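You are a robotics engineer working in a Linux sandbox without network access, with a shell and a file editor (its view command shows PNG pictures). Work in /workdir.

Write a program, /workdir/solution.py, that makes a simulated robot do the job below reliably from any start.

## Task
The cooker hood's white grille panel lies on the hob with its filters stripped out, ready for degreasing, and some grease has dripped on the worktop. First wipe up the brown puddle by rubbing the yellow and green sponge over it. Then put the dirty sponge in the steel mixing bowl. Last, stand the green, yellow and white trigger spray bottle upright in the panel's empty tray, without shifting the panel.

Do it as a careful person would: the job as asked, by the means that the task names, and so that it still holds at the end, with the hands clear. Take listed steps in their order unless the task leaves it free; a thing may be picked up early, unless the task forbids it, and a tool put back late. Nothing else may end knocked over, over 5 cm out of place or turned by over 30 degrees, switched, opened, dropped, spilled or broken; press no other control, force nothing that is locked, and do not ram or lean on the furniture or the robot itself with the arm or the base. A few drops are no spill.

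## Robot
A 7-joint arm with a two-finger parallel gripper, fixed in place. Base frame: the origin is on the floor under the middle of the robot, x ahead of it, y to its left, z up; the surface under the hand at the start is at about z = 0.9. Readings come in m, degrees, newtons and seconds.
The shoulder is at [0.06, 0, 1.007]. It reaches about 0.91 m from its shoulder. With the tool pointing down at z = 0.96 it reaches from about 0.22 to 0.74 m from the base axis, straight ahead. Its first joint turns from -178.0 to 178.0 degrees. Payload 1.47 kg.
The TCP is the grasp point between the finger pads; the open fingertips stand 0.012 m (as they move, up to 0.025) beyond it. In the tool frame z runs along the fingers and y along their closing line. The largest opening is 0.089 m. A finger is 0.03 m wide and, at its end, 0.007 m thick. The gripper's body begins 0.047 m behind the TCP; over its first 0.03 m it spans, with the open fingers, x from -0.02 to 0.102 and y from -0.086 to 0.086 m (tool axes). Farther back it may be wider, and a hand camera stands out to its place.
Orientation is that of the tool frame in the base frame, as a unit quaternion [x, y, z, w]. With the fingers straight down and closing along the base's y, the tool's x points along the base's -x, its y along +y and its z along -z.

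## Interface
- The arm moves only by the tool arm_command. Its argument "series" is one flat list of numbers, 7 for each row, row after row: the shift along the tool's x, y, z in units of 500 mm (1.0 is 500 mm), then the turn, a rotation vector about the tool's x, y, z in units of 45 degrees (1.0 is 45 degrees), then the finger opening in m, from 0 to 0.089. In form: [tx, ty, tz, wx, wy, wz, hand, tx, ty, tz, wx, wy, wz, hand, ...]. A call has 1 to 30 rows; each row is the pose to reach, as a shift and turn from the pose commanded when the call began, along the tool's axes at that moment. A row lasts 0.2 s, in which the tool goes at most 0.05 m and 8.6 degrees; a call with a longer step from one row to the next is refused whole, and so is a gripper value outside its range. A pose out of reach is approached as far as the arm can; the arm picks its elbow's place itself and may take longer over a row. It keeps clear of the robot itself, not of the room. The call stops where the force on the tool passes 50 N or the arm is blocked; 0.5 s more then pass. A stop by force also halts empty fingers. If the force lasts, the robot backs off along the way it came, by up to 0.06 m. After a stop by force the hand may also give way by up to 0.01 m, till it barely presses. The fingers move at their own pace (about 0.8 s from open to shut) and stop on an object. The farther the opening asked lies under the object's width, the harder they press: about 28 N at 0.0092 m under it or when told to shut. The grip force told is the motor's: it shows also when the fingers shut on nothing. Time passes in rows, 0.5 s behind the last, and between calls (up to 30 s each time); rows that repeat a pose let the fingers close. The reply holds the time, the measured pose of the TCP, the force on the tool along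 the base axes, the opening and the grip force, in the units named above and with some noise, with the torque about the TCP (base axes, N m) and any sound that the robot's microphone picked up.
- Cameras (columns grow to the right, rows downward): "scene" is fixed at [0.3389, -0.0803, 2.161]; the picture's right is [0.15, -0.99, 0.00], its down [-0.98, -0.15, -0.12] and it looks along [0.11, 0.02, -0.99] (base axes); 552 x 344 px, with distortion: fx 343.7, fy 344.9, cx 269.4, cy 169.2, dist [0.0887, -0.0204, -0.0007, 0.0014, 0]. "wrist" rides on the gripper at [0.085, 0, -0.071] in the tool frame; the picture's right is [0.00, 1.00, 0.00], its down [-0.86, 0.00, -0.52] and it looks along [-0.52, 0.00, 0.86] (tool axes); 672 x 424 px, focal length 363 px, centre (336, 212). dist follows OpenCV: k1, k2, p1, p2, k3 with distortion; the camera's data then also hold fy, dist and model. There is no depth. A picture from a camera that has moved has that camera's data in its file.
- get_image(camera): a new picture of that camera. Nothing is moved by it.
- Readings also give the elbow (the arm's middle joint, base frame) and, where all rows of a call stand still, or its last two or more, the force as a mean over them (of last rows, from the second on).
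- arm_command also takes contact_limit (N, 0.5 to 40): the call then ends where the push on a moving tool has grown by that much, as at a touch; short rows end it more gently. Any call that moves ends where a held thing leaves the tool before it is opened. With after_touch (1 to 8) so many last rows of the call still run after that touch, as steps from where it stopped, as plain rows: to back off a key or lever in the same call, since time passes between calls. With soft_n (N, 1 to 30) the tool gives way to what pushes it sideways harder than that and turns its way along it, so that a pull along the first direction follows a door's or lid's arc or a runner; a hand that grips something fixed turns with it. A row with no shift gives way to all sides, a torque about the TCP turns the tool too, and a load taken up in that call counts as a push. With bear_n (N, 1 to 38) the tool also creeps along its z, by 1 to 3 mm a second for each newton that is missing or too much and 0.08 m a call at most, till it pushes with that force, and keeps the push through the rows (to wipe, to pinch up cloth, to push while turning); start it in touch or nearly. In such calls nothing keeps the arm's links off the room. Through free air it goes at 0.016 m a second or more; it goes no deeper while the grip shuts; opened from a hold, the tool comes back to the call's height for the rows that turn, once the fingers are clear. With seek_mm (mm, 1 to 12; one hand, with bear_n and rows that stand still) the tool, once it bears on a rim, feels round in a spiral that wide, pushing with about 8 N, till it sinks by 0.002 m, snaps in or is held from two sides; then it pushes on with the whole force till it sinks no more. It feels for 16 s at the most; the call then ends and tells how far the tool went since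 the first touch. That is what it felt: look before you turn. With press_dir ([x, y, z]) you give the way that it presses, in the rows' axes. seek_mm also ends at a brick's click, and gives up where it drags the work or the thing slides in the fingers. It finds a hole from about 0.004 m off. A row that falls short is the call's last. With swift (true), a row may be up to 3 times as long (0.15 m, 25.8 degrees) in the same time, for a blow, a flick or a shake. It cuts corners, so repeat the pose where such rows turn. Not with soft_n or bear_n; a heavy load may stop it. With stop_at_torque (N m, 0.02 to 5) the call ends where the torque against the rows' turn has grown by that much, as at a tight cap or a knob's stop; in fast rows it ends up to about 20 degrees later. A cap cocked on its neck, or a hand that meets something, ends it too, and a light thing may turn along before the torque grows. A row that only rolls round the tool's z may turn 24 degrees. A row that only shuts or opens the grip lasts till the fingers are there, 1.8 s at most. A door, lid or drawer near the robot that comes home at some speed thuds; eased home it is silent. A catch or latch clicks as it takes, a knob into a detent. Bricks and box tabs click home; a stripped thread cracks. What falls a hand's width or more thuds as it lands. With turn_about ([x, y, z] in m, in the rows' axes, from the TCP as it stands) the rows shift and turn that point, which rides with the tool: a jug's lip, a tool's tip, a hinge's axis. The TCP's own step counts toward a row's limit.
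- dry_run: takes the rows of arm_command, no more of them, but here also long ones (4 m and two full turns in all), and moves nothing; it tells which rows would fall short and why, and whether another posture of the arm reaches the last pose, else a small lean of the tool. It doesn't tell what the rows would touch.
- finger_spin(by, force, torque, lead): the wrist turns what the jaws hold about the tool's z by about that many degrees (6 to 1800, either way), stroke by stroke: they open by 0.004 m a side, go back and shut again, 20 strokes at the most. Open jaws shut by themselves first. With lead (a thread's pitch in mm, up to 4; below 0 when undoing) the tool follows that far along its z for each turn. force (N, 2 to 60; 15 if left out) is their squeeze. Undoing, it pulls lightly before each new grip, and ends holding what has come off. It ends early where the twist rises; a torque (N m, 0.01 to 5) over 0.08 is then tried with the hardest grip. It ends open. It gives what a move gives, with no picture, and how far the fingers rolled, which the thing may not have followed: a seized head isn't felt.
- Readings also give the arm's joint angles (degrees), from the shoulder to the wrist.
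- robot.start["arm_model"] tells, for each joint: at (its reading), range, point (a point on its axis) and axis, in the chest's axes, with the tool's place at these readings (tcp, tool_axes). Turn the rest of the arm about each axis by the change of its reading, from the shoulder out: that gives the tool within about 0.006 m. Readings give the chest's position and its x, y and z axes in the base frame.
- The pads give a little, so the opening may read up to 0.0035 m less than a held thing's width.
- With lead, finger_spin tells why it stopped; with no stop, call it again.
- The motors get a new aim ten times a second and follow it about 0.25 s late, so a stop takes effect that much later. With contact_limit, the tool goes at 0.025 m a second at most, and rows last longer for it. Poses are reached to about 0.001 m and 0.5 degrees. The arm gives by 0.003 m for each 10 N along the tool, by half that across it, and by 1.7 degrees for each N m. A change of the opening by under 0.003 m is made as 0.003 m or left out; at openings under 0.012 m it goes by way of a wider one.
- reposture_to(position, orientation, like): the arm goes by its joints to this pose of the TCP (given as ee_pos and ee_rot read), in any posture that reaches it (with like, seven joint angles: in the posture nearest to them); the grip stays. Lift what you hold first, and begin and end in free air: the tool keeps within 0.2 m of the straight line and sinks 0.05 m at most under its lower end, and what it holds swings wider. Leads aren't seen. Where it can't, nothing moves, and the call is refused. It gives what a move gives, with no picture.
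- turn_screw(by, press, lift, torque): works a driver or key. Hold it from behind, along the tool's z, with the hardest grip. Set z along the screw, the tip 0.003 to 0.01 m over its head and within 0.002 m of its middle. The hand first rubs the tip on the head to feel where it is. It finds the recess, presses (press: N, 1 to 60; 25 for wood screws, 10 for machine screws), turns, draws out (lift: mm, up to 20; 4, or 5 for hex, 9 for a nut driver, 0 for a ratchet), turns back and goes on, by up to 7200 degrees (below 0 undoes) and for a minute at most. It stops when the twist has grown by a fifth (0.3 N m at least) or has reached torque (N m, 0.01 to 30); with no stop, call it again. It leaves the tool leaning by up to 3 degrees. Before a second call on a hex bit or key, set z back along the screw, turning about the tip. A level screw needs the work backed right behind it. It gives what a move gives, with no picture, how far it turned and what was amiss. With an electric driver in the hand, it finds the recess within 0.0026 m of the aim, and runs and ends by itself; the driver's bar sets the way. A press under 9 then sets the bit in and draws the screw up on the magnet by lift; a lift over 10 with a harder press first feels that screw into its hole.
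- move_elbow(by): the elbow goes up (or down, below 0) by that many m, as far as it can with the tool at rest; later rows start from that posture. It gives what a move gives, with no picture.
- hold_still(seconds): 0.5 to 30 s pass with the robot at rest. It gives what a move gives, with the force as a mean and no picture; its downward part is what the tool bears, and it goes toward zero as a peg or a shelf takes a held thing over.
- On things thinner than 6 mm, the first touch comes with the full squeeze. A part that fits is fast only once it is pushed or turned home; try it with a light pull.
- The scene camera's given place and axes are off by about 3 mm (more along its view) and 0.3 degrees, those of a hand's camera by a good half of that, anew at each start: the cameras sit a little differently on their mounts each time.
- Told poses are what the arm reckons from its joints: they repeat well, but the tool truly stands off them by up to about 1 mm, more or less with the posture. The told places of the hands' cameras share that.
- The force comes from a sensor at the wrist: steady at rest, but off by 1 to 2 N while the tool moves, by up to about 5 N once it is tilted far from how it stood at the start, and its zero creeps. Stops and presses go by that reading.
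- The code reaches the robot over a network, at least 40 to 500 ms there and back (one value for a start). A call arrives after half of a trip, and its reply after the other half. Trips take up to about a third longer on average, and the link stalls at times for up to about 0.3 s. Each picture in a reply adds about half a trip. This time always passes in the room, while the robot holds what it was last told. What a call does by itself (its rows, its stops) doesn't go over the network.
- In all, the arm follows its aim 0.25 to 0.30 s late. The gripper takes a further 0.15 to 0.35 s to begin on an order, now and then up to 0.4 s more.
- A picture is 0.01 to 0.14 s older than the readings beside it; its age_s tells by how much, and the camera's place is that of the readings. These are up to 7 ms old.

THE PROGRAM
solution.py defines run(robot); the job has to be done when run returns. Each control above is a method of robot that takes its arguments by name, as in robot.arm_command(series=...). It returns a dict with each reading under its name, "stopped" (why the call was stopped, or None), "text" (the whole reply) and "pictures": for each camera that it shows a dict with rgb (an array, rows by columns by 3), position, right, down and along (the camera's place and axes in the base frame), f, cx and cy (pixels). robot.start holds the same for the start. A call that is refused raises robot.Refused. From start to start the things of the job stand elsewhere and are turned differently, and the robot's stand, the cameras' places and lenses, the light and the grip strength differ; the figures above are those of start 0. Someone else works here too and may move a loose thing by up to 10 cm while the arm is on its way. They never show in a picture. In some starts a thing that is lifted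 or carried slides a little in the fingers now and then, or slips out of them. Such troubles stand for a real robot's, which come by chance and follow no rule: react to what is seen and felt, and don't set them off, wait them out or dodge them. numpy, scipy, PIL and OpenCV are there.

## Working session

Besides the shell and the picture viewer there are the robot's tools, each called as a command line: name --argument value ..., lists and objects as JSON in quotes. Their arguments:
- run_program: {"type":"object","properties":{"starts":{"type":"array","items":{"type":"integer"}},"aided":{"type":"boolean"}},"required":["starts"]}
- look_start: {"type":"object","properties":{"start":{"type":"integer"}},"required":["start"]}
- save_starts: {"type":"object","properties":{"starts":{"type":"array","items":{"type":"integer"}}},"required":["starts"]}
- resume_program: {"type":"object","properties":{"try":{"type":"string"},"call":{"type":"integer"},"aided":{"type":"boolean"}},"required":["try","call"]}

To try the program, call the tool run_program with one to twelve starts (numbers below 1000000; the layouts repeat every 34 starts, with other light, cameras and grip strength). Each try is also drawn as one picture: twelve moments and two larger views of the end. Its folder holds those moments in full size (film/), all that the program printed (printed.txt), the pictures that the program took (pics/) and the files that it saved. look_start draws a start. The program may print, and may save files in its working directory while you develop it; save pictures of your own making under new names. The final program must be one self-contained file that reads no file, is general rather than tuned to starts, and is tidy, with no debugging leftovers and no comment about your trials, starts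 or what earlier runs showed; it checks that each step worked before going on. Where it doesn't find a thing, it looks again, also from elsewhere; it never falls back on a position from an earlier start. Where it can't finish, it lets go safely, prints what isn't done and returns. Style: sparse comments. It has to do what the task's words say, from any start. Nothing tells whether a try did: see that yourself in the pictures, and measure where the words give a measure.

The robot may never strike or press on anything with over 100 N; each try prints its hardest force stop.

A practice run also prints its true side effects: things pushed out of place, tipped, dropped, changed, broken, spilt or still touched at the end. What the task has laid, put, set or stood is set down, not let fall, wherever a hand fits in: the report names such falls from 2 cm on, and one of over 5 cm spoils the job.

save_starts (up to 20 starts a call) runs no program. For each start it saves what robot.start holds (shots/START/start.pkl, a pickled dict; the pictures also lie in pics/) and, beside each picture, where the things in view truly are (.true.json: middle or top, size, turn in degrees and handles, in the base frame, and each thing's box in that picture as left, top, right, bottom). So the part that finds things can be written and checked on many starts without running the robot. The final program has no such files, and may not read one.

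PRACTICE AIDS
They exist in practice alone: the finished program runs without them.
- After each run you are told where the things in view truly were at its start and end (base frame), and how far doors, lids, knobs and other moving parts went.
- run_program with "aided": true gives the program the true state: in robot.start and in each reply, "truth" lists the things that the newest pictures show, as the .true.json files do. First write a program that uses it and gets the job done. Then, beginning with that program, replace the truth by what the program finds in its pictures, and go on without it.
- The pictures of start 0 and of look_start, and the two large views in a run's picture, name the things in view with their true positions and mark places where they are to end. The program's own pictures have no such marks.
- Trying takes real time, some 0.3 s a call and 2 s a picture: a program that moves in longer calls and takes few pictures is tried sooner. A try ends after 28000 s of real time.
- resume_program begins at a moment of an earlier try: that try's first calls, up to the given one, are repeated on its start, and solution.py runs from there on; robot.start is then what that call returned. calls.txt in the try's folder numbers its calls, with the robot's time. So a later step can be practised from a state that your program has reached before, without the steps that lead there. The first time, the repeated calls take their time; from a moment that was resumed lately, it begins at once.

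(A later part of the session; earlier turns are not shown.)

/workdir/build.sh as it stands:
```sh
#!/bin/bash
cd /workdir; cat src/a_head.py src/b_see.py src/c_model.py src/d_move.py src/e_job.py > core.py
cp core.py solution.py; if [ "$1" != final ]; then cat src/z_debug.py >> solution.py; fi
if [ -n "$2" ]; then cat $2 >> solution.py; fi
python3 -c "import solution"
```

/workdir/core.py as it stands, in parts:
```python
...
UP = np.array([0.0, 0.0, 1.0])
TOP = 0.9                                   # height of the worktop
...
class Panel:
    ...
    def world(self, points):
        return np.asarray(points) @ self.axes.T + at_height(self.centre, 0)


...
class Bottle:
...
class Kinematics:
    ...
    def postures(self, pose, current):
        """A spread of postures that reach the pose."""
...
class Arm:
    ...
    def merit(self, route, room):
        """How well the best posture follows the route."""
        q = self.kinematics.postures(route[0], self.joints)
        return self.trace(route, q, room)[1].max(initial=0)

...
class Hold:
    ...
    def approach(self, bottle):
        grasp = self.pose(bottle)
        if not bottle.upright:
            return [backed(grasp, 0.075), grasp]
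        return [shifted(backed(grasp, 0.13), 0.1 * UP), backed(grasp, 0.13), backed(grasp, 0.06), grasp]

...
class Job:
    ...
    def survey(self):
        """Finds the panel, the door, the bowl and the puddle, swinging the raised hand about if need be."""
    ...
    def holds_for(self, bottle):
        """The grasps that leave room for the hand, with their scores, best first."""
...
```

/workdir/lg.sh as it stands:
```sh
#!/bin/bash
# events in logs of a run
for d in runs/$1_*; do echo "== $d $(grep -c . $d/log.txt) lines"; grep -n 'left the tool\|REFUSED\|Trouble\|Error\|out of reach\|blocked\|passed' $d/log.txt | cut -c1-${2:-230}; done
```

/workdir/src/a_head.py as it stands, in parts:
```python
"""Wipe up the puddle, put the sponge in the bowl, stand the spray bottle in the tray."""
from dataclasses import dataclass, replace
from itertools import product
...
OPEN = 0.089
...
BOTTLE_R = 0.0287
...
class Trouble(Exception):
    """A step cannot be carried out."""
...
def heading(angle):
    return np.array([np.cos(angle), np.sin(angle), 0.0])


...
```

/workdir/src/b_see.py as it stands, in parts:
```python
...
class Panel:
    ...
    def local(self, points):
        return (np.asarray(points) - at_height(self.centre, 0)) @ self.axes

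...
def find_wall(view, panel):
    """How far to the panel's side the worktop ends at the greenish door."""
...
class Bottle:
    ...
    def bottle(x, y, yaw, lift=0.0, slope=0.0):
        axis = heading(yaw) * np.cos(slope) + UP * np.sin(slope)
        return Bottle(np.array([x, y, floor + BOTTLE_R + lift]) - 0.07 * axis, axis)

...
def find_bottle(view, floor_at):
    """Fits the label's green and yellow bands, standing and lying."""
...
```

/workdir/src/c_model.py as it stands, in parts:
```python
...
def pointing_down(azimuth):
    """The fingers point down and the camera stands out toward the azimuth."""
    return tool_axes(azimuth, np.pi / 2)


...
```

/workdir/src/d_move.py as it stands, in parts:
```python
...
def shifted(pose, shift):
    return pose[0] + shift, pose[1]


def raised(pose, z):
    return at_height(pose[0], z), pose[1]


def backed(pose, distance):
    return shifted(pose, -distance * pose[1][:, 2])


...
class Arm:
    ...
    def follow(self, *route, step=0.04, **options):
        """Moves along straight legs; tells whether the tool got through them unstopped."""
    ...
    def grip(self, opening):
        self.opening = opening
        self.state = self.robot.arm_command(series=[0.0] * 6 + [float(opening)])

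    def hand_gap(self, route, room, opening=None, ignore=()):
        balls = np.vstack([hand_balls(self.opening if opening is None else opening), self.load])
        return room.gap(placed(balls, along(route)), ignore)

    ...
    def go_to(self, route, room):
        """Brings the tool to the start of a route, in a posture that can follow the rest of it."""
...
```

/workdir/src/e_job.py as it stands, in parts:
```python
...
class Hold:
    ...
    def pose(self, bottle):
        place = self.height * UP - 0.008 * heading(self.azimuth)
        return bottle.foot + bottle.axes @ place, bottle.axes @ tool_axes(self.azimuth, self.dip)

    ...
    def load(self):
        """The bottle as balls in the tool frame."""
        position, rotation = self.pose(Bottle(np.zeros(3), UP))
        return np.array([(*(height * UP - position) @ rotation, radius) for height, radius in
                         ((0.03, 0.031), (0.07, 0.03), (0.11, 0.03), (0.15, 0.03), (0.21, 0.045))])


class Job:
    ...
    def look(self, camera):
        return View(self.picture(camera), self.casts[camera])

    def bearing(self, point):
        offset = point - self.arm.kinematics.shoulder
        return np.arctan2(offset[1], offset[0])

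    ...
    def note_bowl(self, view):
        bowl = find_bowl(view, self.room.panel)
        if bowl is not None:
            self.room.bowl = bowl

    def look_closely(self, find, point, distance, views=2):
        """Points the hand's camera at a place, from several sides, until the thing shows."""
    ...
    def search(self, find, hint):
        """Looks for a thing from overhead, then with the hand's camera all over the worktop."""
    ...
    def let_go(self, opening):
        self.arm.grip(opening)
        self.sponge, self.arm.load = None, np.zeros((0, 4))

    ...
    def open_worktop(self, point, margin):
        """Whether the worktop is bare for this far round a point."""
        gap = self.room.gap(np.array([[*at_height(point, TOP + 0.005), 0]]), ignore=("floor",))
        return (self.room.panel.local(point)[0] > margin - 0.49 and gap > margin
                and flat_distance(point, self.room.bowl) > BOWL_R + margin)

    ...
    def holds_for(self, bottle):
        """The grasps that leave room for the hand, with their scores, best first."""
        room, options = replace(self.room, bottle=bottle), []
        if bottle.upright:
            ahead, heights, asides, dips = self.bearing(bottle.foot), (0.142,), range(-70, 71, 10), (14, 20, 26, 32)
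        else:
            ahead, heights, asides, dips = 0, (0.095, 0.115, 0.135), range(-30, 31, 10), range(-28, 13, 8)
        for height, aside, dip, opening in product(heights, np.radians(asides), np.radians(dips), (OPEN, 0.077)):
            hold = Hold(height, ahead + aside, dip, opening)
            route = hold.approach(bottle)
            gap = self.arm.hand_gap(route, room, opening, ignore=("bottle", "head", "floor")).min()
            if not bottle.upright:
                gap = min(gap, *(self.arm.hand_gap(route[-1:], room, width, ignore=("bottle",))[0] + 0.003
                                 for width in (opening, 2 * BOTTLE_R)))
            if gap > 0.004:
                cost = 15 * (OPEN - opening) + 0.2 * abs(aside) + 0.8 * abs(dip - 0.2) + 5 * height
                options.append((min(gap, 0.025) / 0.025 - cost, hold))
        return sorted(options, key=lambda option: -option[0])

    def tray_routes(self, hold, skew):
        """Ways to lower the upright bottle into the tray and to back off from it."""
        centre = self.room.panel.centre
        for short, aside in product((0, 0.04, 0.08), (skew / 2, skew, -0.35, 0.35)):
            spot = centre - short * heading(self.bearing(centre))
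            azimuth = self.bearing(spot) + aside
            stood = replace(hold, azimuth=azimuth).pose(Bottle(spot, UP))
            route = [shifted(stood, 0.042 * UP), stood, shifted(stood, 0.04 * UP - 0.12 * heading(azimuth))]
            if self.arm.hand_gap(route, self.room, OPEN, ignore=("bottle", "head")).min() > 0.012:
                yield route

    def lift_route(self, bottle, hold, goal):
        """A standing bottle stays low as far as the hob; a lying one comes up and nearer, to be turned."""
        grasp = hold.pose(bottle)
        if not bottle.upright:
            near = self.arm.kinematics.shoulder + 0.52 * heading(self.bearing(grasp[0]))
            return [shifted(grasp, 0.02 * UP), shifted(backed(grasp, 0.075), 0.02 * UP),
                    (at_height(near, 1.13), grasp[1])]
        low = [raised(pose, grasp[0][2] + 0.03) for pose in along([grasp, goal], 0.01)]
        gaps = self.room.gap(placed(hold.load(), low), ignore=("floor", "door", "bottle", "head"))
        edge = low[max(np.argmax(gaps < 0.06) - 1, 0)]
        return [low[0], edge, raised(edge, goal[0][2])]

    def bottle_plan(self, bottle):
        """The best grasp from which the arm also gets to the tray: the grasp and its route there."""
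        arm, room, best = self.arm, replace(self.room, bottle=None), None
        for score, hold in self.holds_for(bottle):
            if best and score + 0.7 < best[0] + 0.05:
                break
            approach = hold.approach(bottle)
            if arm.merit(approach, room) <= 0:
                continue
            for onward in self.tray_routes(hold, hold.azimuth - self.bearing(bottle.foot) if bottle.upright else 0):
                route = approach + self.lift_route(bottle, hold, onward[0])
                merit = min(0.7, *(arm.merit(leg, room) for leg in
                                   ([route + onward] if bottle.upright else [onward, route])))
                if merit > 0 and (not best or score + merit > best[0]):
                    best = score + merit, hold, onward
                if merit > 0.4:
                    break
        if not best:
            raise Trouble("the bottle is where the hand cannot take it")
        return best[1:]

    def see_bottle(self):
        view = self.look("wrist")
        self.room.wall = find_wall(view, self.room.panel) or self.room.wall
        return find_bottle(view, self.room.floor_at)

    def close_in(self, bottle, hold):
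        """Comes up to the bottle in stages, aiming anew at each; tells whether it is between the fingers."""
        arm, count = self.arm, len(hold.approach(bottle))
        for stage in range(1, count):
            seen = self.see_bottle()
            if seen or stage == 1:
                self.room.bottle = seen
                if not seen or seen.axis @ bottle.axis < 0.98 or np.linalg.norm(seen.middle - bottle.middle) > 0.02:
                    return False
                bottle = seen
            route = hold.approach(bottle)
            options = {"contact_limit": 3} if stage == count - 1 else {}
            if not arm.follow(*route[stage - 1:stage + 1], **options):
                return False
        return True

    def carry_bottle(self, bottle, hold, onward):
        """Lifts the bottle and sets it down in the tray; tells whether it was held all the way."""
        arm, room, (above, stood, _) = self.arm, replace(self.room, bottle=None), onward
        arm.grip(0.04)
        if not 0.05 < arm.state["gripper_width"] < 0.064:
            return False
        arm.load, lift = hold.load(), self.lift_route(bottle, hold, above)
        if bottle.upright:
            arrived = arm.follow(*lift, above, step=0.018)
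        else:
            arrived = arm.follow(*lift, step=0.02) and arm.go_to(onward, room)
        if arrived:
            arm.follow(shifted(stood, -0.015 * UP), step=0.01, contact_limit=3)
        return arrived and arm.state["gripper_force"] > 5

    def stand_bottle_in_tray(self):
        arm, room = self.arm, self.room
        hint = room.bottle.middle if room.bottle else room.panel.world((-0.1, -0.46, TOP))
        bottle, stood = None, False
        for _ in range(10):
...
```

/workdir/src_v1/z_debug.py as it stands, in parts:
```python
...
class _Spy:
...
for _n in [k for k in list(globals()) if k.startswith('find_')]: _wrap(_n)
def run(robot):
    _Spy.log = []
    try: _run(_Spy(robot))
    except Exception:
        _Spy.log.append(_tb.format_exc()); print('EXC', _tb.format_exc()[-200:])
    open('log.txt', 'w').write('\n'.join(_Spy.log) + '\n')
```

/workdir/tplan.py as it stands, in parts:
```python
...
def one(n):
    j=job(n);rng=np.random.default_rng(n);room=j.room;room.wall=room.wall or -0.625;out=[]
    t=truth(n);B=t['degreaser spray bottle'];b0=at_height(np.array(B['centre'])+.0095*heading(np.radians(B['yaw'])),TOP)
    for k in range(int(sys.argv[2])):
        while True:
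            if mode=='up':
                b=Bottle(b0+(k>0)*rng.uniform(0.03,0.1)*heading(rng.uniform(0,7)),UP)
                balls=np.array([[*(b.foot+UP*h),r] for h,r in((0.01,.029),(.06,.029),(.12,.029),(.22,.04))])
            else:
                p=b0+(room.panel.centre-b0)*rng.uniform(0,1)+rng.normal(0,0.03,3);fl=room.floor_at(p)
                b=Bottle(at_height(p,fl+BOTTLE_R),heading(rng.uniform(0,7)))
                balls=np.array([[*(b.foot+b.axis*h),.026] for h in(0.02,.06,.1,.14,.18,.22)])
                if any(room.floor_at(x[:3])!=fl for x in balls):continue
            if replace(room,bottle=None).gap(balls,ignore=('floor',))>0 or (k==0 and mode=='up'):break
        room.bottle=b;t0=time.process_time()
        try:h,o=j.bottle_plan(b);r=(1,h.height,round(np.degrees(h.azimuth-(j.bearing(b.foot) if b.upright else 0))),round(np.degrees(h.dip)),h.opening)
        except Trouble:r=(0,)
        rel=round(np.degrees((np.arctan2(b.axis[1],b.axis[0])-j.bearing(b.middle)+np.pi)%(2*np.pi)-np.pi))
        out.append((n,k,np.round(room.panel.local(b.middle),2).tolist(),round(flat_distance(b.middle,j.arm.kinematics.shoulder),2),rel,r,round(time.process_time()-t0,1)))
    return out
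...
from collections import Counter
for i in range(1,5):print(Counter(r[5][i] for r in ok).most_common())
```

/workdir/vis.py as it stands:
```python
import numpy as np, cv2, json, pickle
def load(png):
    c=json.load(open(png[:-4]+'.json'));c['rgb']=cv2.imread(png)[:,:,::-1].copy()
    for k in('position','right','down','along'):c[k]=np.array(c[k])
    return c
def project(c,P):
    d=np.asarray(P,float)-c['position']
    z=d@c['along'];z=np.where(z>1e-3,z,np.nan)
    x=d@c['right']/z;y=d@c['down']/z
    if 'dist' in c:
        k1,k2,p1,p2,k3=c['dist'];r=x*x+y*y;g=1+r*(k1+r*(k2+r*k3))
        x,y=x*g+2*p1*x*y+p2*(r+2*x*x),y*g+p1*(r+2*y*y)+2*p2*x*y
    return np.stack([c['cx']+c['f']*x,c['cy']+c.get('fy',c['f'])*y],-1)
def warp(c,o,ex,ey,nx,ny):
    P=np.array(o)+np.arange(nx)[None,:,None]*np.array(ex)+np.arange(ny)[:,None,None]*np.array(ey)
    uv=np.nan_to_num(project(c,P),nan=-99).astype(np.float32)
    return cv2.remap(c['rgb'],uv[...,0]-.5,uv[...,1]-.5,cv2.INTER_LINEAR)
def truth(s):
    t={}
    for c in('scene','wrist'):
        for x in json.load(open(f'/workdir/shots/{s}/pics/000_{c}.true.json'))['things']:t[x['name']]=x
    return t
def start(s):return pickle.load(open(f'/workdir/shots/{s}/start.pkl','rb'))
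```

```bash
cd /workdir && sed -i 's/range(-70, 71, 10), (14, 20, 26, 32)/range(-70, 71, 10), (2, 14, 20, 26, 32)/' src/e_job.py && ./build.sh; export OMP_NUM_THREADS=1 OPENBLAS_NUM_THREADS=1; time timeout 200 python3 - up 3 < tplan.py;  time timeout 370 python3 - lie 3 < tplan.py
```

```text
98 of 102 time max 11.2 mean 1.103921568627451
0 2 [0.12, -0.44, 1.0] 0.92 28 (0,) 2.9
9 1 [0.05, -0.45, 1.0] 0.91 30 (0,) 2.7
9 2 [0.08, -0.38, 1.0] 0.91 25 (0,) 3.0
27 2 [0.09, -0.48, 1.0] 0.91 32 (0,) 2.7
[(0.142, 98)]
[(-10, 53), (0, 19), (10, 8), (-20, 6), (-30, 5), (-50, 2), (-40, 2), (20, 2), (-60, 1)]
[(14, 77), (26, 9), (20, 8), (32, 4)]
[(0.089, 98)]
78 of 102 time max 10.1 mean 2.2235294117647055
1 1 [0.04, -0.23, 0.98] 0.83 27 (0,) 1.9
2 1 [0.09, 0.09, 0.98] 0.9 57 (0,) 2.0
2 2 [0.04, -0.51, 0.93] 0.83 -7 (0,) 2.3
5 2 [0.02, -0.06, 0.98] 0.78 11 (0,) 4.0
7 2 [-0.02, -0.45, 0.93] 0.85 46 (0,) 2.9
9 2 [-0.03, -0.48, 0.93] 0.86 -83 (0,) 2.5
10 0 [0.04, -0.14, 0.98] 0.81 -15 (0,) 2.9
10 2 [-0.03, -0.44, 0.93] 0.87 -15 (0,) 3.0
12 0 [-0.0, 0.04, 0.98] 0.79 66 (0,) 3.3
12 1 [0.05, -0.05, 0.98] 0.81 40 (0,) 3.1
13 1 [0.05, -0.43, 0.93] 0.86 -2 (0,) 2.8
13 2 [0.03, -0.43, 0.93] 0.85 -18 (0,) 2.9
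14 0 [-0.01, -0.55, 0.93] 0.91 53 (0,) 1.4
14 1 [-0.05, -0.42, 0.93] 0.8 -30 (0,) 3.1
16 1 [0.03, -0.14, 0.98] 0.78 -5 (0,) 3.4
17 1 [-0.11, -0.41, 0.93] 0.79 10 (0,) 3.6
17 2 [-0.02, -0.4, 0.93] 0.86 41 (0,) 3.0
18 1 [-0.03, -0.47, 0.93] 0.84 47 (0,) 2.9
21 0 [0.02, -0.43, 0.93] 0.86 9 (0,) 2.9
23 1 [0.02, -0.48, 0.93] 0.83 16 (0,) 2.7
29 1 [0.05, -0.46, 0.93] 0.89 -67 (0,) 2.7
29 2 [0.02, 0.01, 0.98] 0.8 75 (0,) 3.0
31 0 [0.07, -0.09, 0.98] 0.84 -51 (0,) 2.4
31 2 [0.07, -0.12, 0.98] 0.83 -56 (0,) 2.6
[(0.095, 65), (0.115, 9), (0.135, 4)]
[(0, 24), (-20, 22), (10, 13), (-10, 12), (20, 7)]
[(12, 37), (4, 18), (-12, 10), (-4, 8), (-20, 5)]
[(0.089, 78)]
real	1m6.690s
user	2m3.718s
sys	0m1.073s

real	2m7.530s
user	3m58.852s
sys	0m1.379s
```

```bash
cd /workdir && cat > /tmp/t.py <<'E'
from core import *
from vis import start
class Stub:
    def __init__(s,n): s.start=start(n)
j=Job(Stub(9));j.survey();room=j.room;room.bottle=None
b=Bottle(room.panel.world((0.05,-0.45,TOP)),UP);K=j.arm.kinematics
print(np.linalg.norm(K.points[3]-K.points[1]),np.linalg.norm(K.points[5]-K.points[3]),np.linalg.norm(K.tcp-K.points[5]))
for sc,h in j.holds_for(b)[:6]:
    a=h.approach(b);print(round(sc,2),h,[round(j.arm.merit([p],room),2) for p in a],round(j.arm.merit(a,room),2),[np.degrees(K.postures(p,j.arm.joints)[:1,3]).round() for p in a])
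E
python3 - < /tmp/t.py
```

```text
0.2977066006629923 0.35114222629855846 0.25831715748401063
0.25 Hold(height=0.142, azimuth=np.float64(-0.5213385983419101), dip=np.float64(0.24434609527920614), opening=0.089) [np.float64(1.0), np.float64(1.0), np.float64(0.64), np.float64(0.0)] 0.0 [array([80.]), array([74.]), array([48.]), array([], dtype=float64)]
0.22 Hold(height=0.142, azimuth=np.float64(-0.6958715235413431), dip=np.float64(0.24434609527920614), opening=0.089) [np.float64(1.0), np.float64(1.0), np.float64(0.44), np.float64(0.0)] 0.0 [array([36.]), array([66.]), array([56.]), array([], dtype=float64)]
0.22 Hold(height=0.142, azimuth=np.float64(-0.3468056731424771), dip=np.float64(0.24434609527920614), opening=0.089) [np.float64(1.0), np.float64(1.0), np.float64(0.47), np.float64(0.0)] 0.0 [array([83.]), array([72.]), array([59.]), array([], dtype=float64)]
0.18 Hold(height=0.142, azimuth=np.float64(-0.870404448740776), dip=np.float64(0.24434609527920614), opening=0.089) [np.float64(1.0), np.float64(1.0), np.float64(0.23), np.float64(0.0)] 0.0 [array([74.]), array([79.]), array([58.]), array([], dtype=float64)]
0.18 Hold(height=0.142, azimuth=np.float64(-0.1722727479430442), dip=np.float64(0.24434609527920614), opening=0.089) [np.float64(1.0), np.float64(1.0), np.float64(0.0), np.float64(0.0)] 0.0 [array([80.]), array([47.]), array([61.]), array([], dtype=float64)]
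0.17 Hold(height=0.142, azimuth=np.float64(-0.5213385983419101), dip=np.float64(0.3490658503988659), opening=0.089) [np.float64(1.0), np.float64(1.0), np.float64(0.0), np.float64(0.0)] 0.0 [array([83.]), array([81.]), array([64.]), array([], dtype=float64)]
```

```bash
cd /workdir && cat > ed.py <<'E'
def sub(path, old, new):
    s=open(path).read(); assert s.count(old)==1,(path,old,s.count(old)); open(path,'w').write(s.replace(old,new))
def cut(path, a, b, new):
    s=open(path).read(); i=s.index(a); j=s.index(b,i) if b else len(s); open(path,'w').write(s[:i]+new+s[j:])
J='src/e_job.py';M='src/d_move.py';C='src/c_model.py';S='src/b_see.py';H='src/a_head.py'
E
python3 - <<'E'
from ed import *
sub(J,'(2, 14, 20, 26, 32)','(5, 14, 20, 26, 32)')
sub(J,'(0.095, 0.115, 0.135), range(-30, 31, 10), range(-28, 13, 8)','(0.07, 0.095, 0.125), range(-30, 31, 10), range(-36, 13, 8)')
sub(J,'''                gap = min(gap, *(self.arm.hand_gap(route[-1:], room, width, ignore=("bottle",))[0] + 0.003
                                 for width in (opening, 2 * BOTTLE_R)))''','''                gap = min(gap, self.arm.hand_gap(route[-1:], room, opening)[0] + 0.003,
                          self.arm.hand_gap(route[-1:], room, 2 * BOTTLE_R, ignore=("bottle",))[0] + 0.003)''')
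sub(J,'+ 5 * height','+ 5 * abs(height - 0.1)')
cut(J,'    def tray_routes','    def lift_route','''    def tray_routes(self, bottle, hold):
        """Ways to lower the upright bottle into the tray and to back off from it."""
        centre = self.room.panel.centre
        skew = hold.azimuth - self.bearing(bottle.foot) if bottle.upright else 0.2
        for short, aside in product((0, 0.04, 0.08), (skew / 2, skew, -0.35, 0.35)):
            spot = centre - short * heading(self.bearing(centre))
            azimuth = self.bearing(spot) + aside
            stood = replace(hold, azimuth=azimuth).pose(Bottle(spot, UP))
            route = [shifted(stood, 0.042 * UP), stood, shifted(stood, 0.04 * UP - 0.12 * heading(azimuth))]
            if self.arm.hand_gap(route, self.room, OPEN, ignore=("bottle", "head")).min() > 0.012:
                yield route

    def laying_routes(self, bottle, hold):
        """Ways to lay a fallen bottle down nearer to the robot, for a better grasp."""
        panel = self.room.panel
        for side, y in product((1, -1), (0.15, 0.25, 0.05, 0.35)):
            axis, middle = panel.axes @ (0, side, 0), panel.world((-0.33, y, TOP + BOTTLE_R))
            if not bottle.upright and all(self.open_worktop(middle + k * axis, 0.06) for k in (-0.1, 0, 0.14)):
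                laid = hold.pose(Bottle(middle - 0.1 * axis, axis))
                route = [shifted(laid, 0.05 * UP), laid, backed(laid, 0.1)]
                if self.arm.hand_gap(route, self.room, OPEN, ignore=("bottle", "head", "floor")).min() > 0.015:
                    yield route

''')
cut(J,'    def bottle_plan','    def see_bottle','''    def bottle_plan(self, bottle):
        """The best grasp from which the arm also gets to the tray, or else nearer: it and its route there."""
        arm, room, best = self.arm, replace(self.room, bottle=None), None
        holds = self.holds_for(bottle)
        for routes in (self.tray_routes, self.laying_routes):
            for score, hold in holds:
                if best and score + 0.65 < best[0]:
                    break
                approach = hold.approach(bottle)
                for onward in routes(bottle, hold) if arm.merit(approach, room) > 0 else ():
                    route = approach + self.lift_route(bottle, hold, onward[0])
                    merit = min(0.7, *(arm.merit(leg, room) for leg in
                                       ([route + onward] if bottle.upright else [onward, route])))
                    if merit > 0 and (not best or score + merit > best[0]):
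                        best = score + merit, hold, onward
                    if merit > 0.4:
                        break
            if best:
                return best[1:]
        raise Trouble("the bottle is where the hand cannot take it")

''')
E
./build.sh; sed -i "s/h.opening)$/h.opening,'tray' if o[1][0][2]>0.99 else 'lay')/; s/range(1,5)/range(1,6)/" tplan.py; export OMP_NUM_THREADS=1 OPENBLAS_NUM_THREADS=1;  time timeout 570 python3 - lie 3 < tplan.py
```

```text
97 of 102 time max 9.5 mean 2.975490196078431
2 1 [0.09, 0.09, 0.98] 0.9 57 (0,) 4.5
9 2 [-0.03, -0.48, 0.93] 0.86 -83 (0,) 5.9
14 0 [-0.01, -0.55, 0.93] 0.91 53 (0,) 2.5
29 1 [0.05, -0.46, 0.93] 0.89 -67 (0,) 6.1
29 2 [0.02, 0.01, 0.98] 0.8 75 (0,) 9.5
[(0.095, 55), (0.07, 29), (0.125, 13)]
[(0, 29), (-20, 25), (-10, 17), (10, 16), (20, 10)]
[(12, 30), (4, 25), (-4, 11), (-36, 10), (-20, 9), (-12, 7), (-28, 5)]
[(0.089, 97)]
[('tray', 76), ('lay', 21)]
real	2m48.744s
user	5m14.681s
sys	0m1.328s
```

```bash
cd /workdir && python3 - <<'E'
from ed import *
cut(J,'    def see_bottle',None,'''    def see_bottle(self):
        room, view = self.room, self.look("wrist")
        wall, bottle = find_wall(view, room.panel), find_bottle(view, room.floor_at)
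        if wall and abs(wall - (room.wall or wall)) < 0.025:
            room.wall = wall
        room.bottle = bottle or room.bottle
        return bottle

    def close_in(self, bottle, hold):
        """Comes up to the bottle in stages, aiming anew at each. Gives it as last seen, or backs off."""
        arm, way_back, stages = self.arm, [], len(hold.approach(bottle)) - 1
        for stage in range(stages):
            way_back.insert(0, arm.pose)
            seen = self.see_bottle() or (stage > 0 and bottle)
            if not seen or seen.axis @ bottle.axis < 0.98 or np.linalg.norm(seen.middle - bottle.middle) > 0.02:
                break
            bottle, route = seen, hold.approach(seen)[stage:]
            if arm.hand_gap(route, self.room, ignore=("bottle", "head", "floor")).min() < 0.001:
                break
            if not arm.follow(*route[:2], **({"contact_limit": 3} if len(route) == 2 else {})):
                break
        else:
            return bottle
        arm.follow(*way_back)
        return None

    def carry_bottle(self, bottle, hold, onward):
        """Lifts the bottle and sets it down at the route's goal; tells whether it was held all the way."""
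        arm, (above, goal, _) = self.arm, onward
        arm.grip(0.04)
        if not 0.05 < arm.state["gripper_width"] < 0.064:
            return False
        arm.load, lift = hold.load(), self.lift_route(bottle, hold, above)
        self.room.bottle = None
        if bottle.upright:
            arrived = arm.follow(*lift, above, step=0.018)
        else:
            try:
                arrived = arm.follow(*lift, step=0.02) and arm.go_to(onward, self.room)
            except Trouble:
                arm.follow(*lift[::-1], step=0.02)
                raise
        if arrived:
            arm.follow(shifted(goal, -0.015 * UP), step=0.01, contact_limit=3)
        return arrived and arm.state["gripper_force"] > 5

    def stand_bottle_in_tray(self):
        arm, room, set_down = self.arm, self.room, False
        hint = room.bottle.middle if room.bottle else room.panel.world((-0.1, -0.46, TOP))
        for attempt in range(10):
            self.note_bowl(self.look("scene"))
            bottle = (attempt > 0 and self.see_bottle()) or self.search(find_bottle, hint)
            if not bottle:
                raise Trouble("the bottle was not found")
            room.bottle, (x, y, z) = bottle, room.panel.local(bottle.foot)
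            if set_down and bottle.upright and z > TOP + 0.03 and abs(x) < 0.14 and abs(y) < 0.22:
                return
            if not bottle.upright:
                bottle = room.bottle = self.look_closely(find_bottle, bottle.middle, 0.28) or bottle
            hint, (hold, onward) = bottle.middle, self.bottle_plan(bottle)
            arm.opening = hold.opening
            route = hold.approach(bottle) + self.lift_route(bottle, hold, onward[0])
            bottle = arm.go_to(route + onward if bottle.upright else route, room) and self.close_in(bottle, hold)
            if bottle:
                set_down = self.carry_bottle(bottle, hold, onward)
                self.release(onward[-1] if set_down else None)
                hint = arm.pose[0] + 0.11 * arm.pose[1][:, 2] - 0.05 * UP
        raise Trouble("the bottle does not stand in the tray")

    # ---- giving way

    def release(self, back=None):
        """Sets down whatever is still held, opens the hand and backs it off."""
        arm = self.arm
        if not back and len(arm.load) and arm.state["gripper_force"] > 2.5:
            arm.follow(raised(arm.pose, TOP + 0.025), contact_limit=3)
        self.let_go(OPEN)
        away = backed(arm.pose, 0.11)
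        arm.follow(back or raised(away, max(away[0][2], arm.pose[0][2]) + 0.01), step=0.02)

    def withdraw(self, keep_sponge):
        """Frees the hand and raises it over the worktop's front."""
        with suppress(Trouble, self.robot.Refused):
            if len(self.arm.load) and not (keep_sponge and self.sponge):
                self.release()
            place = self.room.panel.world((-0.33, 0.15, 1.18))
            self.arm.go_to([(place, pointing_down(self.bearing(place)))], self.room)


def run(robot):
    job = Job(robot)
    try:
        job.survey()
    except (Trouble, robot.Refused) as trouble:
        print(f"Nothing is done: {trouble}.")
        return
    for name, step in (("wiping up the puddle", job.wipe),
                       ("putting the sponge in the bowl", job.put_sponge_in_bowl),
                       ("standing the bottle in the tray", job.stand_bottle_in_tray)):
        for last_try in (False, True):
            try:
                step()
                break
            except (Trouble, robot.Refused) as trouble:
                job.withdraw(keep_sponge=step == job.wipe or not last_try)
                if last_try:
                    print(f"Not done: {name}; {trouble}.")
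''')
sub(H,'from dataclasses','from contextlib import suppress\nfrom dataclasses')
d=open('src/z_debug.py').read()
d=d.replace("def run(robot):\n    _Spy.log = []","def _ti(s, m):\n    Exception.__init__(s, m); _Spy.log.append('TROUBLE ' + m + ' ' + '>'.join(x.name for x in _tb.extract_stack()[-5:-1]))\nTrouble.__init__ = _ti\ndef run(robot):\n    _Spy.log = []")
open('src/z_debug.py','w').write(d)
E
./build.sh; sed -i 's/Trouble\\|Error/TROUBLE\\|OTHER\\|Error/' lg.sh
```

```text
(no output)
```

run_program --starts '[3,30,1,5,10]'

```text
start 3: the program ran to its end; ended at 107 s after 57 calls; force stops 0; side effects: none; picture: runs/014_start3/film.png
truly, at the start (base frame, m): sponge middle [0.801, 0.244, 0.916]; steel mixing bowl middle [0.383, -0.194, 0.962], turned -143.0 degrees; degreaser spray bottle middle [0.503, -0.625, 1.019], turned -89.0 degrees; grille panel tray top [0.82, -0.254, 0.947], turned -135.0 degrees; spray trigger middle [0.502, -0.601, 1.105], turned to -0.0 degrees (shut 0.0, open 20.0); front left knob middle [0.533, -0.337, 0.92], turned to 0.0 degrees (shut 0.0, open 170.0); kitchen door middle [0.325, -0.674, 0.988], turned to 90.0 degrees (shut 0.0, open 90.0)
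truly, at the end (base frame, m): sponge middle [0.377, -0.209, 0.926]; steel mixing bowl middle [0.383, -0.194, 0.962], turned -143.0 degrees; degreaser spray bottle middle [0.811, -0.249, 1.067], turned -47.0 degrees; spray trigger middle [0.795, -0.232, 1.153], turned to -0.0 degrees (shut 0.0, open 20.0); small burner cap middle [0.712, -0.257, 0.924], turned -135.0 degrees; hood grille panel middle [0.836, -0.27, 0.998], turned -135.0 degrees; right pan support middle [0.789, -0.34, 0.925], turned -135.0 degrees; large burner cap middle [0.863, -0.106, 0.924], turned -135.0 degrees; left pan support middle [0.944, -0.188, 0.925], turned -135.0 degrees; back left knob middle [0.643, -0.447, 0.92], turned to 0.0 degrees (shut 0.0, open 170.0); medium burner cap middle [0.871, -0.416, 0.924], turned -135.0 degrees; back right knob middle [0.698, -0.503, 0.92], turned to 0.0 degrees (shut 0.0, open 170.0); medium burner cap middle [1.022, -0.265, 0.924], turned -135.0 degrees; left slide bolt middle [0.81, -0.589, 1.038], slid to 0.0 (shut 0.0, open 0.012)
truly, parts that move: spray trigger turns from 0 (shut) to 20 (open) degrees: -0 at the start, -0 to -0 on the way, -0 at the end; front left knob turns from 0 (shut) to 170 (open) degrees: 0 at the start, 0 to 0 on the way, 0 at the end; kitchen door turns from 0 (shut) to 90 (open) degrees: 90 at the start, 90 to 90 on the way, 90 at the end; oven mode dial turns from 0 (shut) to 270 (open) degrees: 0 at the start, 0 to 0 on the way, 0 at the end; top drawer unit drawer slides from 0 (shut) to 475 (open) mm: 0 at the start, 0 to 0 on the way, 0 at the end; oven temperature dial turns from 0 (shut) to 260 (open) degrees: 0 at the start, 0 to 0 on the way, 0 at the end; front right knob turns from 0 (shut) to 170 (open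) degrees: 0 at the start, 0 to 0 on the way, 0 at the end; back left knob turns from 0 (shut) to 170 (open) degrees: 0 at the start, 0 to 0 on the way, 0 at the end

start 30: the program ran to its end; ended at 121 s after 71 calls; force stops 0; side effects: none; picture: runs/014_start30/film.png
truly, at the start (base frame, m): sponge middle [0.405, 0.415, 0.916]; steel mixing bowl middle [0.385, -0.143, 0.962], turned -10.0 degrees; degreaser spray bottle middle [0.755, -0.385, 1.019], turned 170.0 degrees; grille panel tray top [0.76, 0.0, 0.947], turned -90.0 degrees
truly, at the end (base frame, m): sponge middle [0.369, -0.15, 0.926]; steel mixing bowl middle [0.385, -0.143, 0.962], turned -10.0 degrees; degreaser spray bottle middle [0.764, -0.005, 1.067], turned -168.0 degrees; small burner cap middle [0.685, -0.078, 0.924], turned -90.0 degrees; hood grille panel middle [0.782, 0.0, 0.998], turned -90.0 degrees; large burner cap middle [0.685, 0.135, 0.924], turned -90.0 degrees; right pan support middle [0.798, -0.083, 0.925], turned -90.0 degrees; left pan support middle [0.8, 0.134, 0.925], turned -90.0 degrees; front right knob middle [0.693, -0.262, 0.92], turned to 0.0 degrees (shut 0.0, open 170.0); medium burner cap middle [0.91, -0.078, 0.924], turned -90.0 degrees; back left knob middle [0.771, -0.262, 0.92], turned to 0.0 degrees (shut 0.0, open 170.0); medium burner cap middle [0.91, 0.135, 0.924], turned -90.0 degrees; back right knob middle [0.849, -0.262, 0.92], turned to 0.0 degrees (shut 0.0, open 170.0); right slide bolt middle [0.989, 0.244, 1.038], slid to 0.0 (shut 0.0, open 0.012); left slide bolt middle [0.989, -0.244, 1.038], slid to -0.0 (shut 0.0, open 0.012)
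truly, parts that move: top drawer unit drawer slides from 0 (shut) to 475 (open) mm: 0 at the start, 0 to 0 on the way, 0 at the end; oven mode dial turns from 0 (shut) to 270 (open) degrees: 0 at the start, 0 to 0 on the way, 0 at the end; second drawer unit drawer slides from 0 (shut) to 475 (open) mm: 0 at the start, 0 to 0 on the way, 0 at the end; oven temperature dial turns from 0 (shut) to 260 (open) degrees: 0 at the start, 0 to 0 on the way, 0 at the end; kitchen door turns from 0 (shut) to 90 (open) degrees: 90 at the start, 90 to 90 on the way, 90 at the end; spray trigger turns from 0 (shut) to 20 (open) degrees: -0 at the start, -0 to -0 on the way, -0 at the end; back left knob turns from 0 (shut) to 170 (open) degrees: 0 at the start, 0 to 0 on the way, 0 at the end; back right knob turns from 0 (shut) to 170 (open) degrees: 0 at the start, 0 to 0 on the way, 0 at the end

start 1: the program ran to its end; ended at 93 s after 47 calls; force stops 0; side effects: none; picture: runs/014_start1/film.png
truly, at the start (base frame, m): sponge middle [0.537, 0.207, 0.916]; steel mixing bowl middle [0.452, -0.161, 0.962], turned 5.0 degrees; degreaser spray bottle middle [0.74, -0.476, 1.019], turned 93.0 degrees; grille panel tray top [0.81, 0.0, 0.947], turned -90.0 degrees; oven temperature dial middle [0.297, -0.198, 0.806], turned to 0.0 degrees (shut 0.0, open 260.0); front left knob middle [0.665, -0.262, 0.92], turned to 0.0 degrees (shut 0.0, open 170.0)
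truly, at the end (base frame, m): sponge middle [0.442, -0.162, 0.922]; steel mixing bowl middle [0.452, -0.161, 0.962], turned 5.0 degrees; degreaser spray bottle middle [0.823, -0.009, 1.067], turned 139.0 degrees; grille panel tray top [0.81, 0.0, 0.947], turned -90.0 degrees; spray trigger middle [0.841, -0.025, 1.153], turned to -0.0 degrees (shut 0.0, open 20.0); small burner cap middle [0.735, -0.078, 0.924], turned -90.0 degrees; hood grille panel middle [0.832, 0.0, 0.998], turned -90.0 degrees; large burner cap middle [0.735, 0.135, 0.924], turned -90.0 degrees; right pan support middle [0.848, -0.083, 0.925], turned -90.0 degrees; left pan support middle [0.85, 0.134, 0.925], turned -90.0 degrees; front left knob middle [0.665, -0.262, 0.92], turned to 0.0 degrees (shut 0.0, open 170.0); front right knob middle [0.743, -0.262, 0.92], turned to 0.0 degrees (shut 0.0, open 170.0); medium burner cap middle [0.96, -0.078, 0.924], turned -90.0 degrees; medium burner cap middle [0.96, 0.135, 0.924], turned -90.0 degrees; back left knob middle [0.821, -0.262, 0.92], turned to 0.0 degrees (shut 0.0, open 170.0); back right knob middle [0.899, -0.262, 0.92], turned to 0.0 degrees (shut 0.0, open 170.0)
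truly, parts that move: oven temperature dial turns from 0 (shut) to 260 (open) degrees: 0 at the start, 0 to 0 on the way, 0 at the end; front left knob turns from 0 (shut) to 170 (open) degrees: 0 at the start, 0 to 0 on the way, 0 at the end; oven mode dial turns from 0 (shut) to 270 (open) degrees: 0 at the start, 0 to 0 on the way, 0 at the end; top drawer unit drawer slides from 0 (shut) to 475 (open) mm: 0 at the start, 0 to 0 on the way, 0 at the end; front right knob turns from 0 (shut) to 170 (open) degrees: 0 at the start, 0 to 0 on the way, 0 at the end; back left knob turns from 0 (shut) to 170 (open) degrees: 0 at the start, 0 to 0 on the way, 0 at the end; kitchen door turns from 0 (shut) to 90 (open) degrees: 90 at the start, 90 to 90 on the way, 90 at the end; back right knob turns from 0 (shut) to 170 (open) degrees: 0 at the start, 0 to 0 on the way, 0 at the end

start 5: the program ran to its end; ended at 111 s after 54 calls; force stops 0; side effects: none; picture: runs/014_start5/film.png
truly, at the start (base frame, m): sponge middle [0.363, 0.389, 0.916]; steel mixing bowl middle [0.452, -0.278, 0.962], turned 173.0 degrees; degreaser spray bottle middle [0.599, -0.486, 1.019], turned 103.0 degrees; grille panel tray top [0.81, 0.0, 0.947], turned -90.0 degrees
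truly, at the end (base frame, m): sponge middle [0.44, -0.267, 0.926]; steel mixing bowl middle [0.452, -0.278, 0.962], turned 173.0 degrees; degreaser spray bottle middle [0.819, -0.004, 1.067], turned 137.0 degrees; spray trigger middle [0.837, -0.02, 1.153], turned to -0.0 degrees (shut 0.0, open 20.0); small burner cap middle [0.735, -0.078, 0.924], turned -90.0 degrees; hood grille panel middle [0.832, 0.0, 0.998], turned -90.0 degrees; large burner cap middle [0.735, 0.135, 0.924], turned -90.0 degrees; right pan support middle [0.848, -0.083, 0.925], turned -90.0 degrees; left pan support middle [0.85, 0.134, 0.925], turned -90.0 degrees; front right knob middle [0.743, -0.262, 0.92], turned to 0.0 degrees (shut 0.0, open 170.0); medium burner cap middle [0.96, -0.078, 0.924], turned -90.0 degrees; back left knob middle [0.821, -0.262, 0.92], turned to 0.0 degrees (shut 0.0, open 170.0); medium burner cap middle [0.96, 0.135, 0.924], turned -90.0 degrees; back right knob middle [0.899, -0.262, 0.92], turned to 0.0 degrees (shut 0.0, open 170.0); left slide bolt middle [1.039, -0.244, 1.038], slid to -0.0 (shut 0.0, open 0.012); right slide bolt middle [1.039, 0.244, 1.038], slid to 0.0 (shut 0.0, open 0.012)
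truly, parts that move: oven mode dial turns from 0 (shut) to 270 (open) degrees: 0 at the start, 0 to 0 on the way, 0 at the end; top drawer unit drawer slides from 0 (shut) to 475 (open) mm: 0 at the start, 0 to 0 on the way, 0 at the end; second drawer unit drawer slides from 0 (shut) to 475 (open) mm: 0 at the start, 0 to 0 on the way, 0 at the end; oven temperature dial turns from 0 (shut) to 260 (open) degrees: 0 at the start, 0 to 0 on the way, 0 at the end; kitchen door turns from 0 (shut) to 90 (open) degrees: 90 at the start, 90 to 90 on the way, 90 at the end; spray trigger turns from 0 (shut) to 20 (open) degrees: -0 at the start, -0 to -0 on the way, -0 at the end; front right knob turns from 0 (shut) to 170 (open) degrees: 0 at the start, 0 to 0 on the way, 0 at the end; back left knob turns from 0 (shut) to 170 (open) degrees: 0 at the start, 0 to 0 on the way, 0 at the end

start 10: the program ran to its end; ended at 145 s after 70 calls; force stops 0; side effects: none; picture: runs/014_start10/film.png
truly, at the start (base frame, m): sponge middle [0.499, 0.362, 0.916]; steel mixing bowl middle [0.419, -0.202, 0.962], turned 92.0 degrees; degreaser spray bottle middle [0.673, -0.545, 1.019], turned 61.0 degrees; grille panel tray top [0.81, -0.05, 0.947], turned -90.0 degrees; oven temperature dial middle [0.297, -0.248, 0.806], turned to 0.0 degrees (shut 0.0, open 260.0)
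truly, at the end (base frame, m): sponge middle [0.403, -0.204, 0.925]; steel mixing bowl middle [0.419, -0.202, 0.962], turned 92.0 degrees; degreaser spray bottle middle [0.801, -0.051, 1.067], turned 43.0 degrees; spray trigger middle [0.783, -0.067, 1.153], turned to -0.0 degrees (shut 0.0, open 20.0); small burner cap middle [0.735, -0.128, 0.924], turned -90.0 degrees; large burner cap middle [0.735, 0.085, 0.924], turned -90.0 degrees; hood grille panel middle [0.832, -0.05, 0.998], turned -90.0 degrees; right pan support middle [0.848, -0.133, 0.925], turned -90.0 degrees; left pan support middle [0.85, 0.084, 0.925], turned -90.0 degrees; medium burner cap middle [0.96, -0.128, 0.924], turned -90.0 degrees; front right knob middle [0.743, -0.312, 0.92], turned to 0.0 degrees (shut 0.0, open 170.0); medium burner cap middle [0.96, 0.085, 0.924], turned -90.0 degrees; back left knob middle [0.821, -0.312, 0.92], turned to 0.0 degrees (shut 0.0, open 170.0); back right knob middle [0.899, -0.312, 0.92], turned to 0.0 degrees (shut 0.0, open 170.0); right slide bolt middle [1.039, 0.194, 1.038], slid to 0.0 (shut 0.0, open 0.012)
truly, parts that move: oven temperature dial turns from 0 (shut) to 260 (open) degrees: 0 at the start, 0 to 0 on the way, 0 at the end; oven mode dial turns from 0 (shut) to 270 (open) degrees: 0 at the start, 0 to 0 on the way, 0 at the end; oven door turns from 0 (shut) to 88 (open) degrees: -0 at the start, -0 to -0 on the way, -0 at the end; kitchen door turns from 0 (shut) to 90 (open) degrees: 90 at the start, 90 to 90 on the way, 90 at the end; spray trigger turns from 0 (shut) to 20 (open) degrees: -0 at the start, -0 to -0 on the way, -0 at the end; back left knob turns from 0 (shut) to 170 (open) degrees: 0 at the start, 0 to 0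 on the way, 0 at the end; back right knob turns from 0 (shut) to 170 (open) degrees: 0 at the start, 0 to 0 on the way, 0 at the end; front right knob turns from 0 (shut) to 170 (open) degrees: 0 at the start, 0 to 0 on the way, 0 at the end
```

```bash
cd /workdir && ./lg.sh 014; cat > sh.sh <<'E'
#!/bin/bash
# short log from the first line matching $2
awk "/$2/{f=1} f" runs/$1/log.txt | grep -v 'find_bowl\| img \|find_wall' | sed 's/arm_c //; s/ M\[[^]]*\]//; s/; the commanded.*//; s/the force on the tool changed by as much as was asked/touch/; s/{.contact_limit.: [0-9.]*}/CL/; s/(\[/[/g; s/\])/]/g; s/  */ /g' | cut -c1-${3:-170}
E
chmod +x sh.sh; ./sh.sh 014_start3 sponge_is_in
```

```text
== runs/014_start1 74 lines
== runs/014_start10 112 lines
65:41 t92.5 c0.0 arm_c carry_bottle n29  p[0.7,-0.434,1.13] F[-0.6,0.0,-4.4] M[0.1,-0.1,0.03] w0.0506 g26.0 q[-66,33,38,80,-120,10,102] stopped in row 13: the held thing left the tool; the commanded pose is now the measured one 
== runs/014_start3 88 lines
19:9 t17.8 c0.0 arm_c drag_sponge n3  p[0.644,0.139,1.007] F[0.4,-0.1,-0.5] M[0.01,0.07,-0.02] w0.004 g0.0 q[-15,9,29,110,-3,39,-4] stopped in row 3: the held thing left the tool; the commanded pose is now the measured one 
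65:43 t84.9 c2.0 repos reposture n0 {'OTHER POSTURE': [-91.0,0.0,36.0,108.0,-114.0,10.0,116.0]} p[0.447,-0.512,1.173] F[-0.1,0.1,-0.2] M[-0.06,0.15,-0.05] w0.0748 g0.1 q[-76,0,20,108,-113,10,116]  
== runs/014_start30 116 lines
64:40 t75.4 c0.0 arm_c carry_bottle n28  p[0.746,-0.382,1.116] F[-0.2,-0.4,0.4] M[0.04,0.03,0.07] w0.0395 g0.2 q[-22,32,-14,75,-110,3,118] stopped in row 5: the held thing left the tool; the commanded pose is now the measured one 
86:53 t93.6 c0.0 arm_c carry_bottle n28  p[0.752,-0.304,1.131] F[0.3,-1.0,-0.4] M[-0.03,-0.05,0.03] w0.0399 g0.3 q[-14,26,-17,80,-122,0,130] stopped in row 11: the held thing left the tool; the commanded pose is now the measured o
== runs/014_start5 86 lines
```

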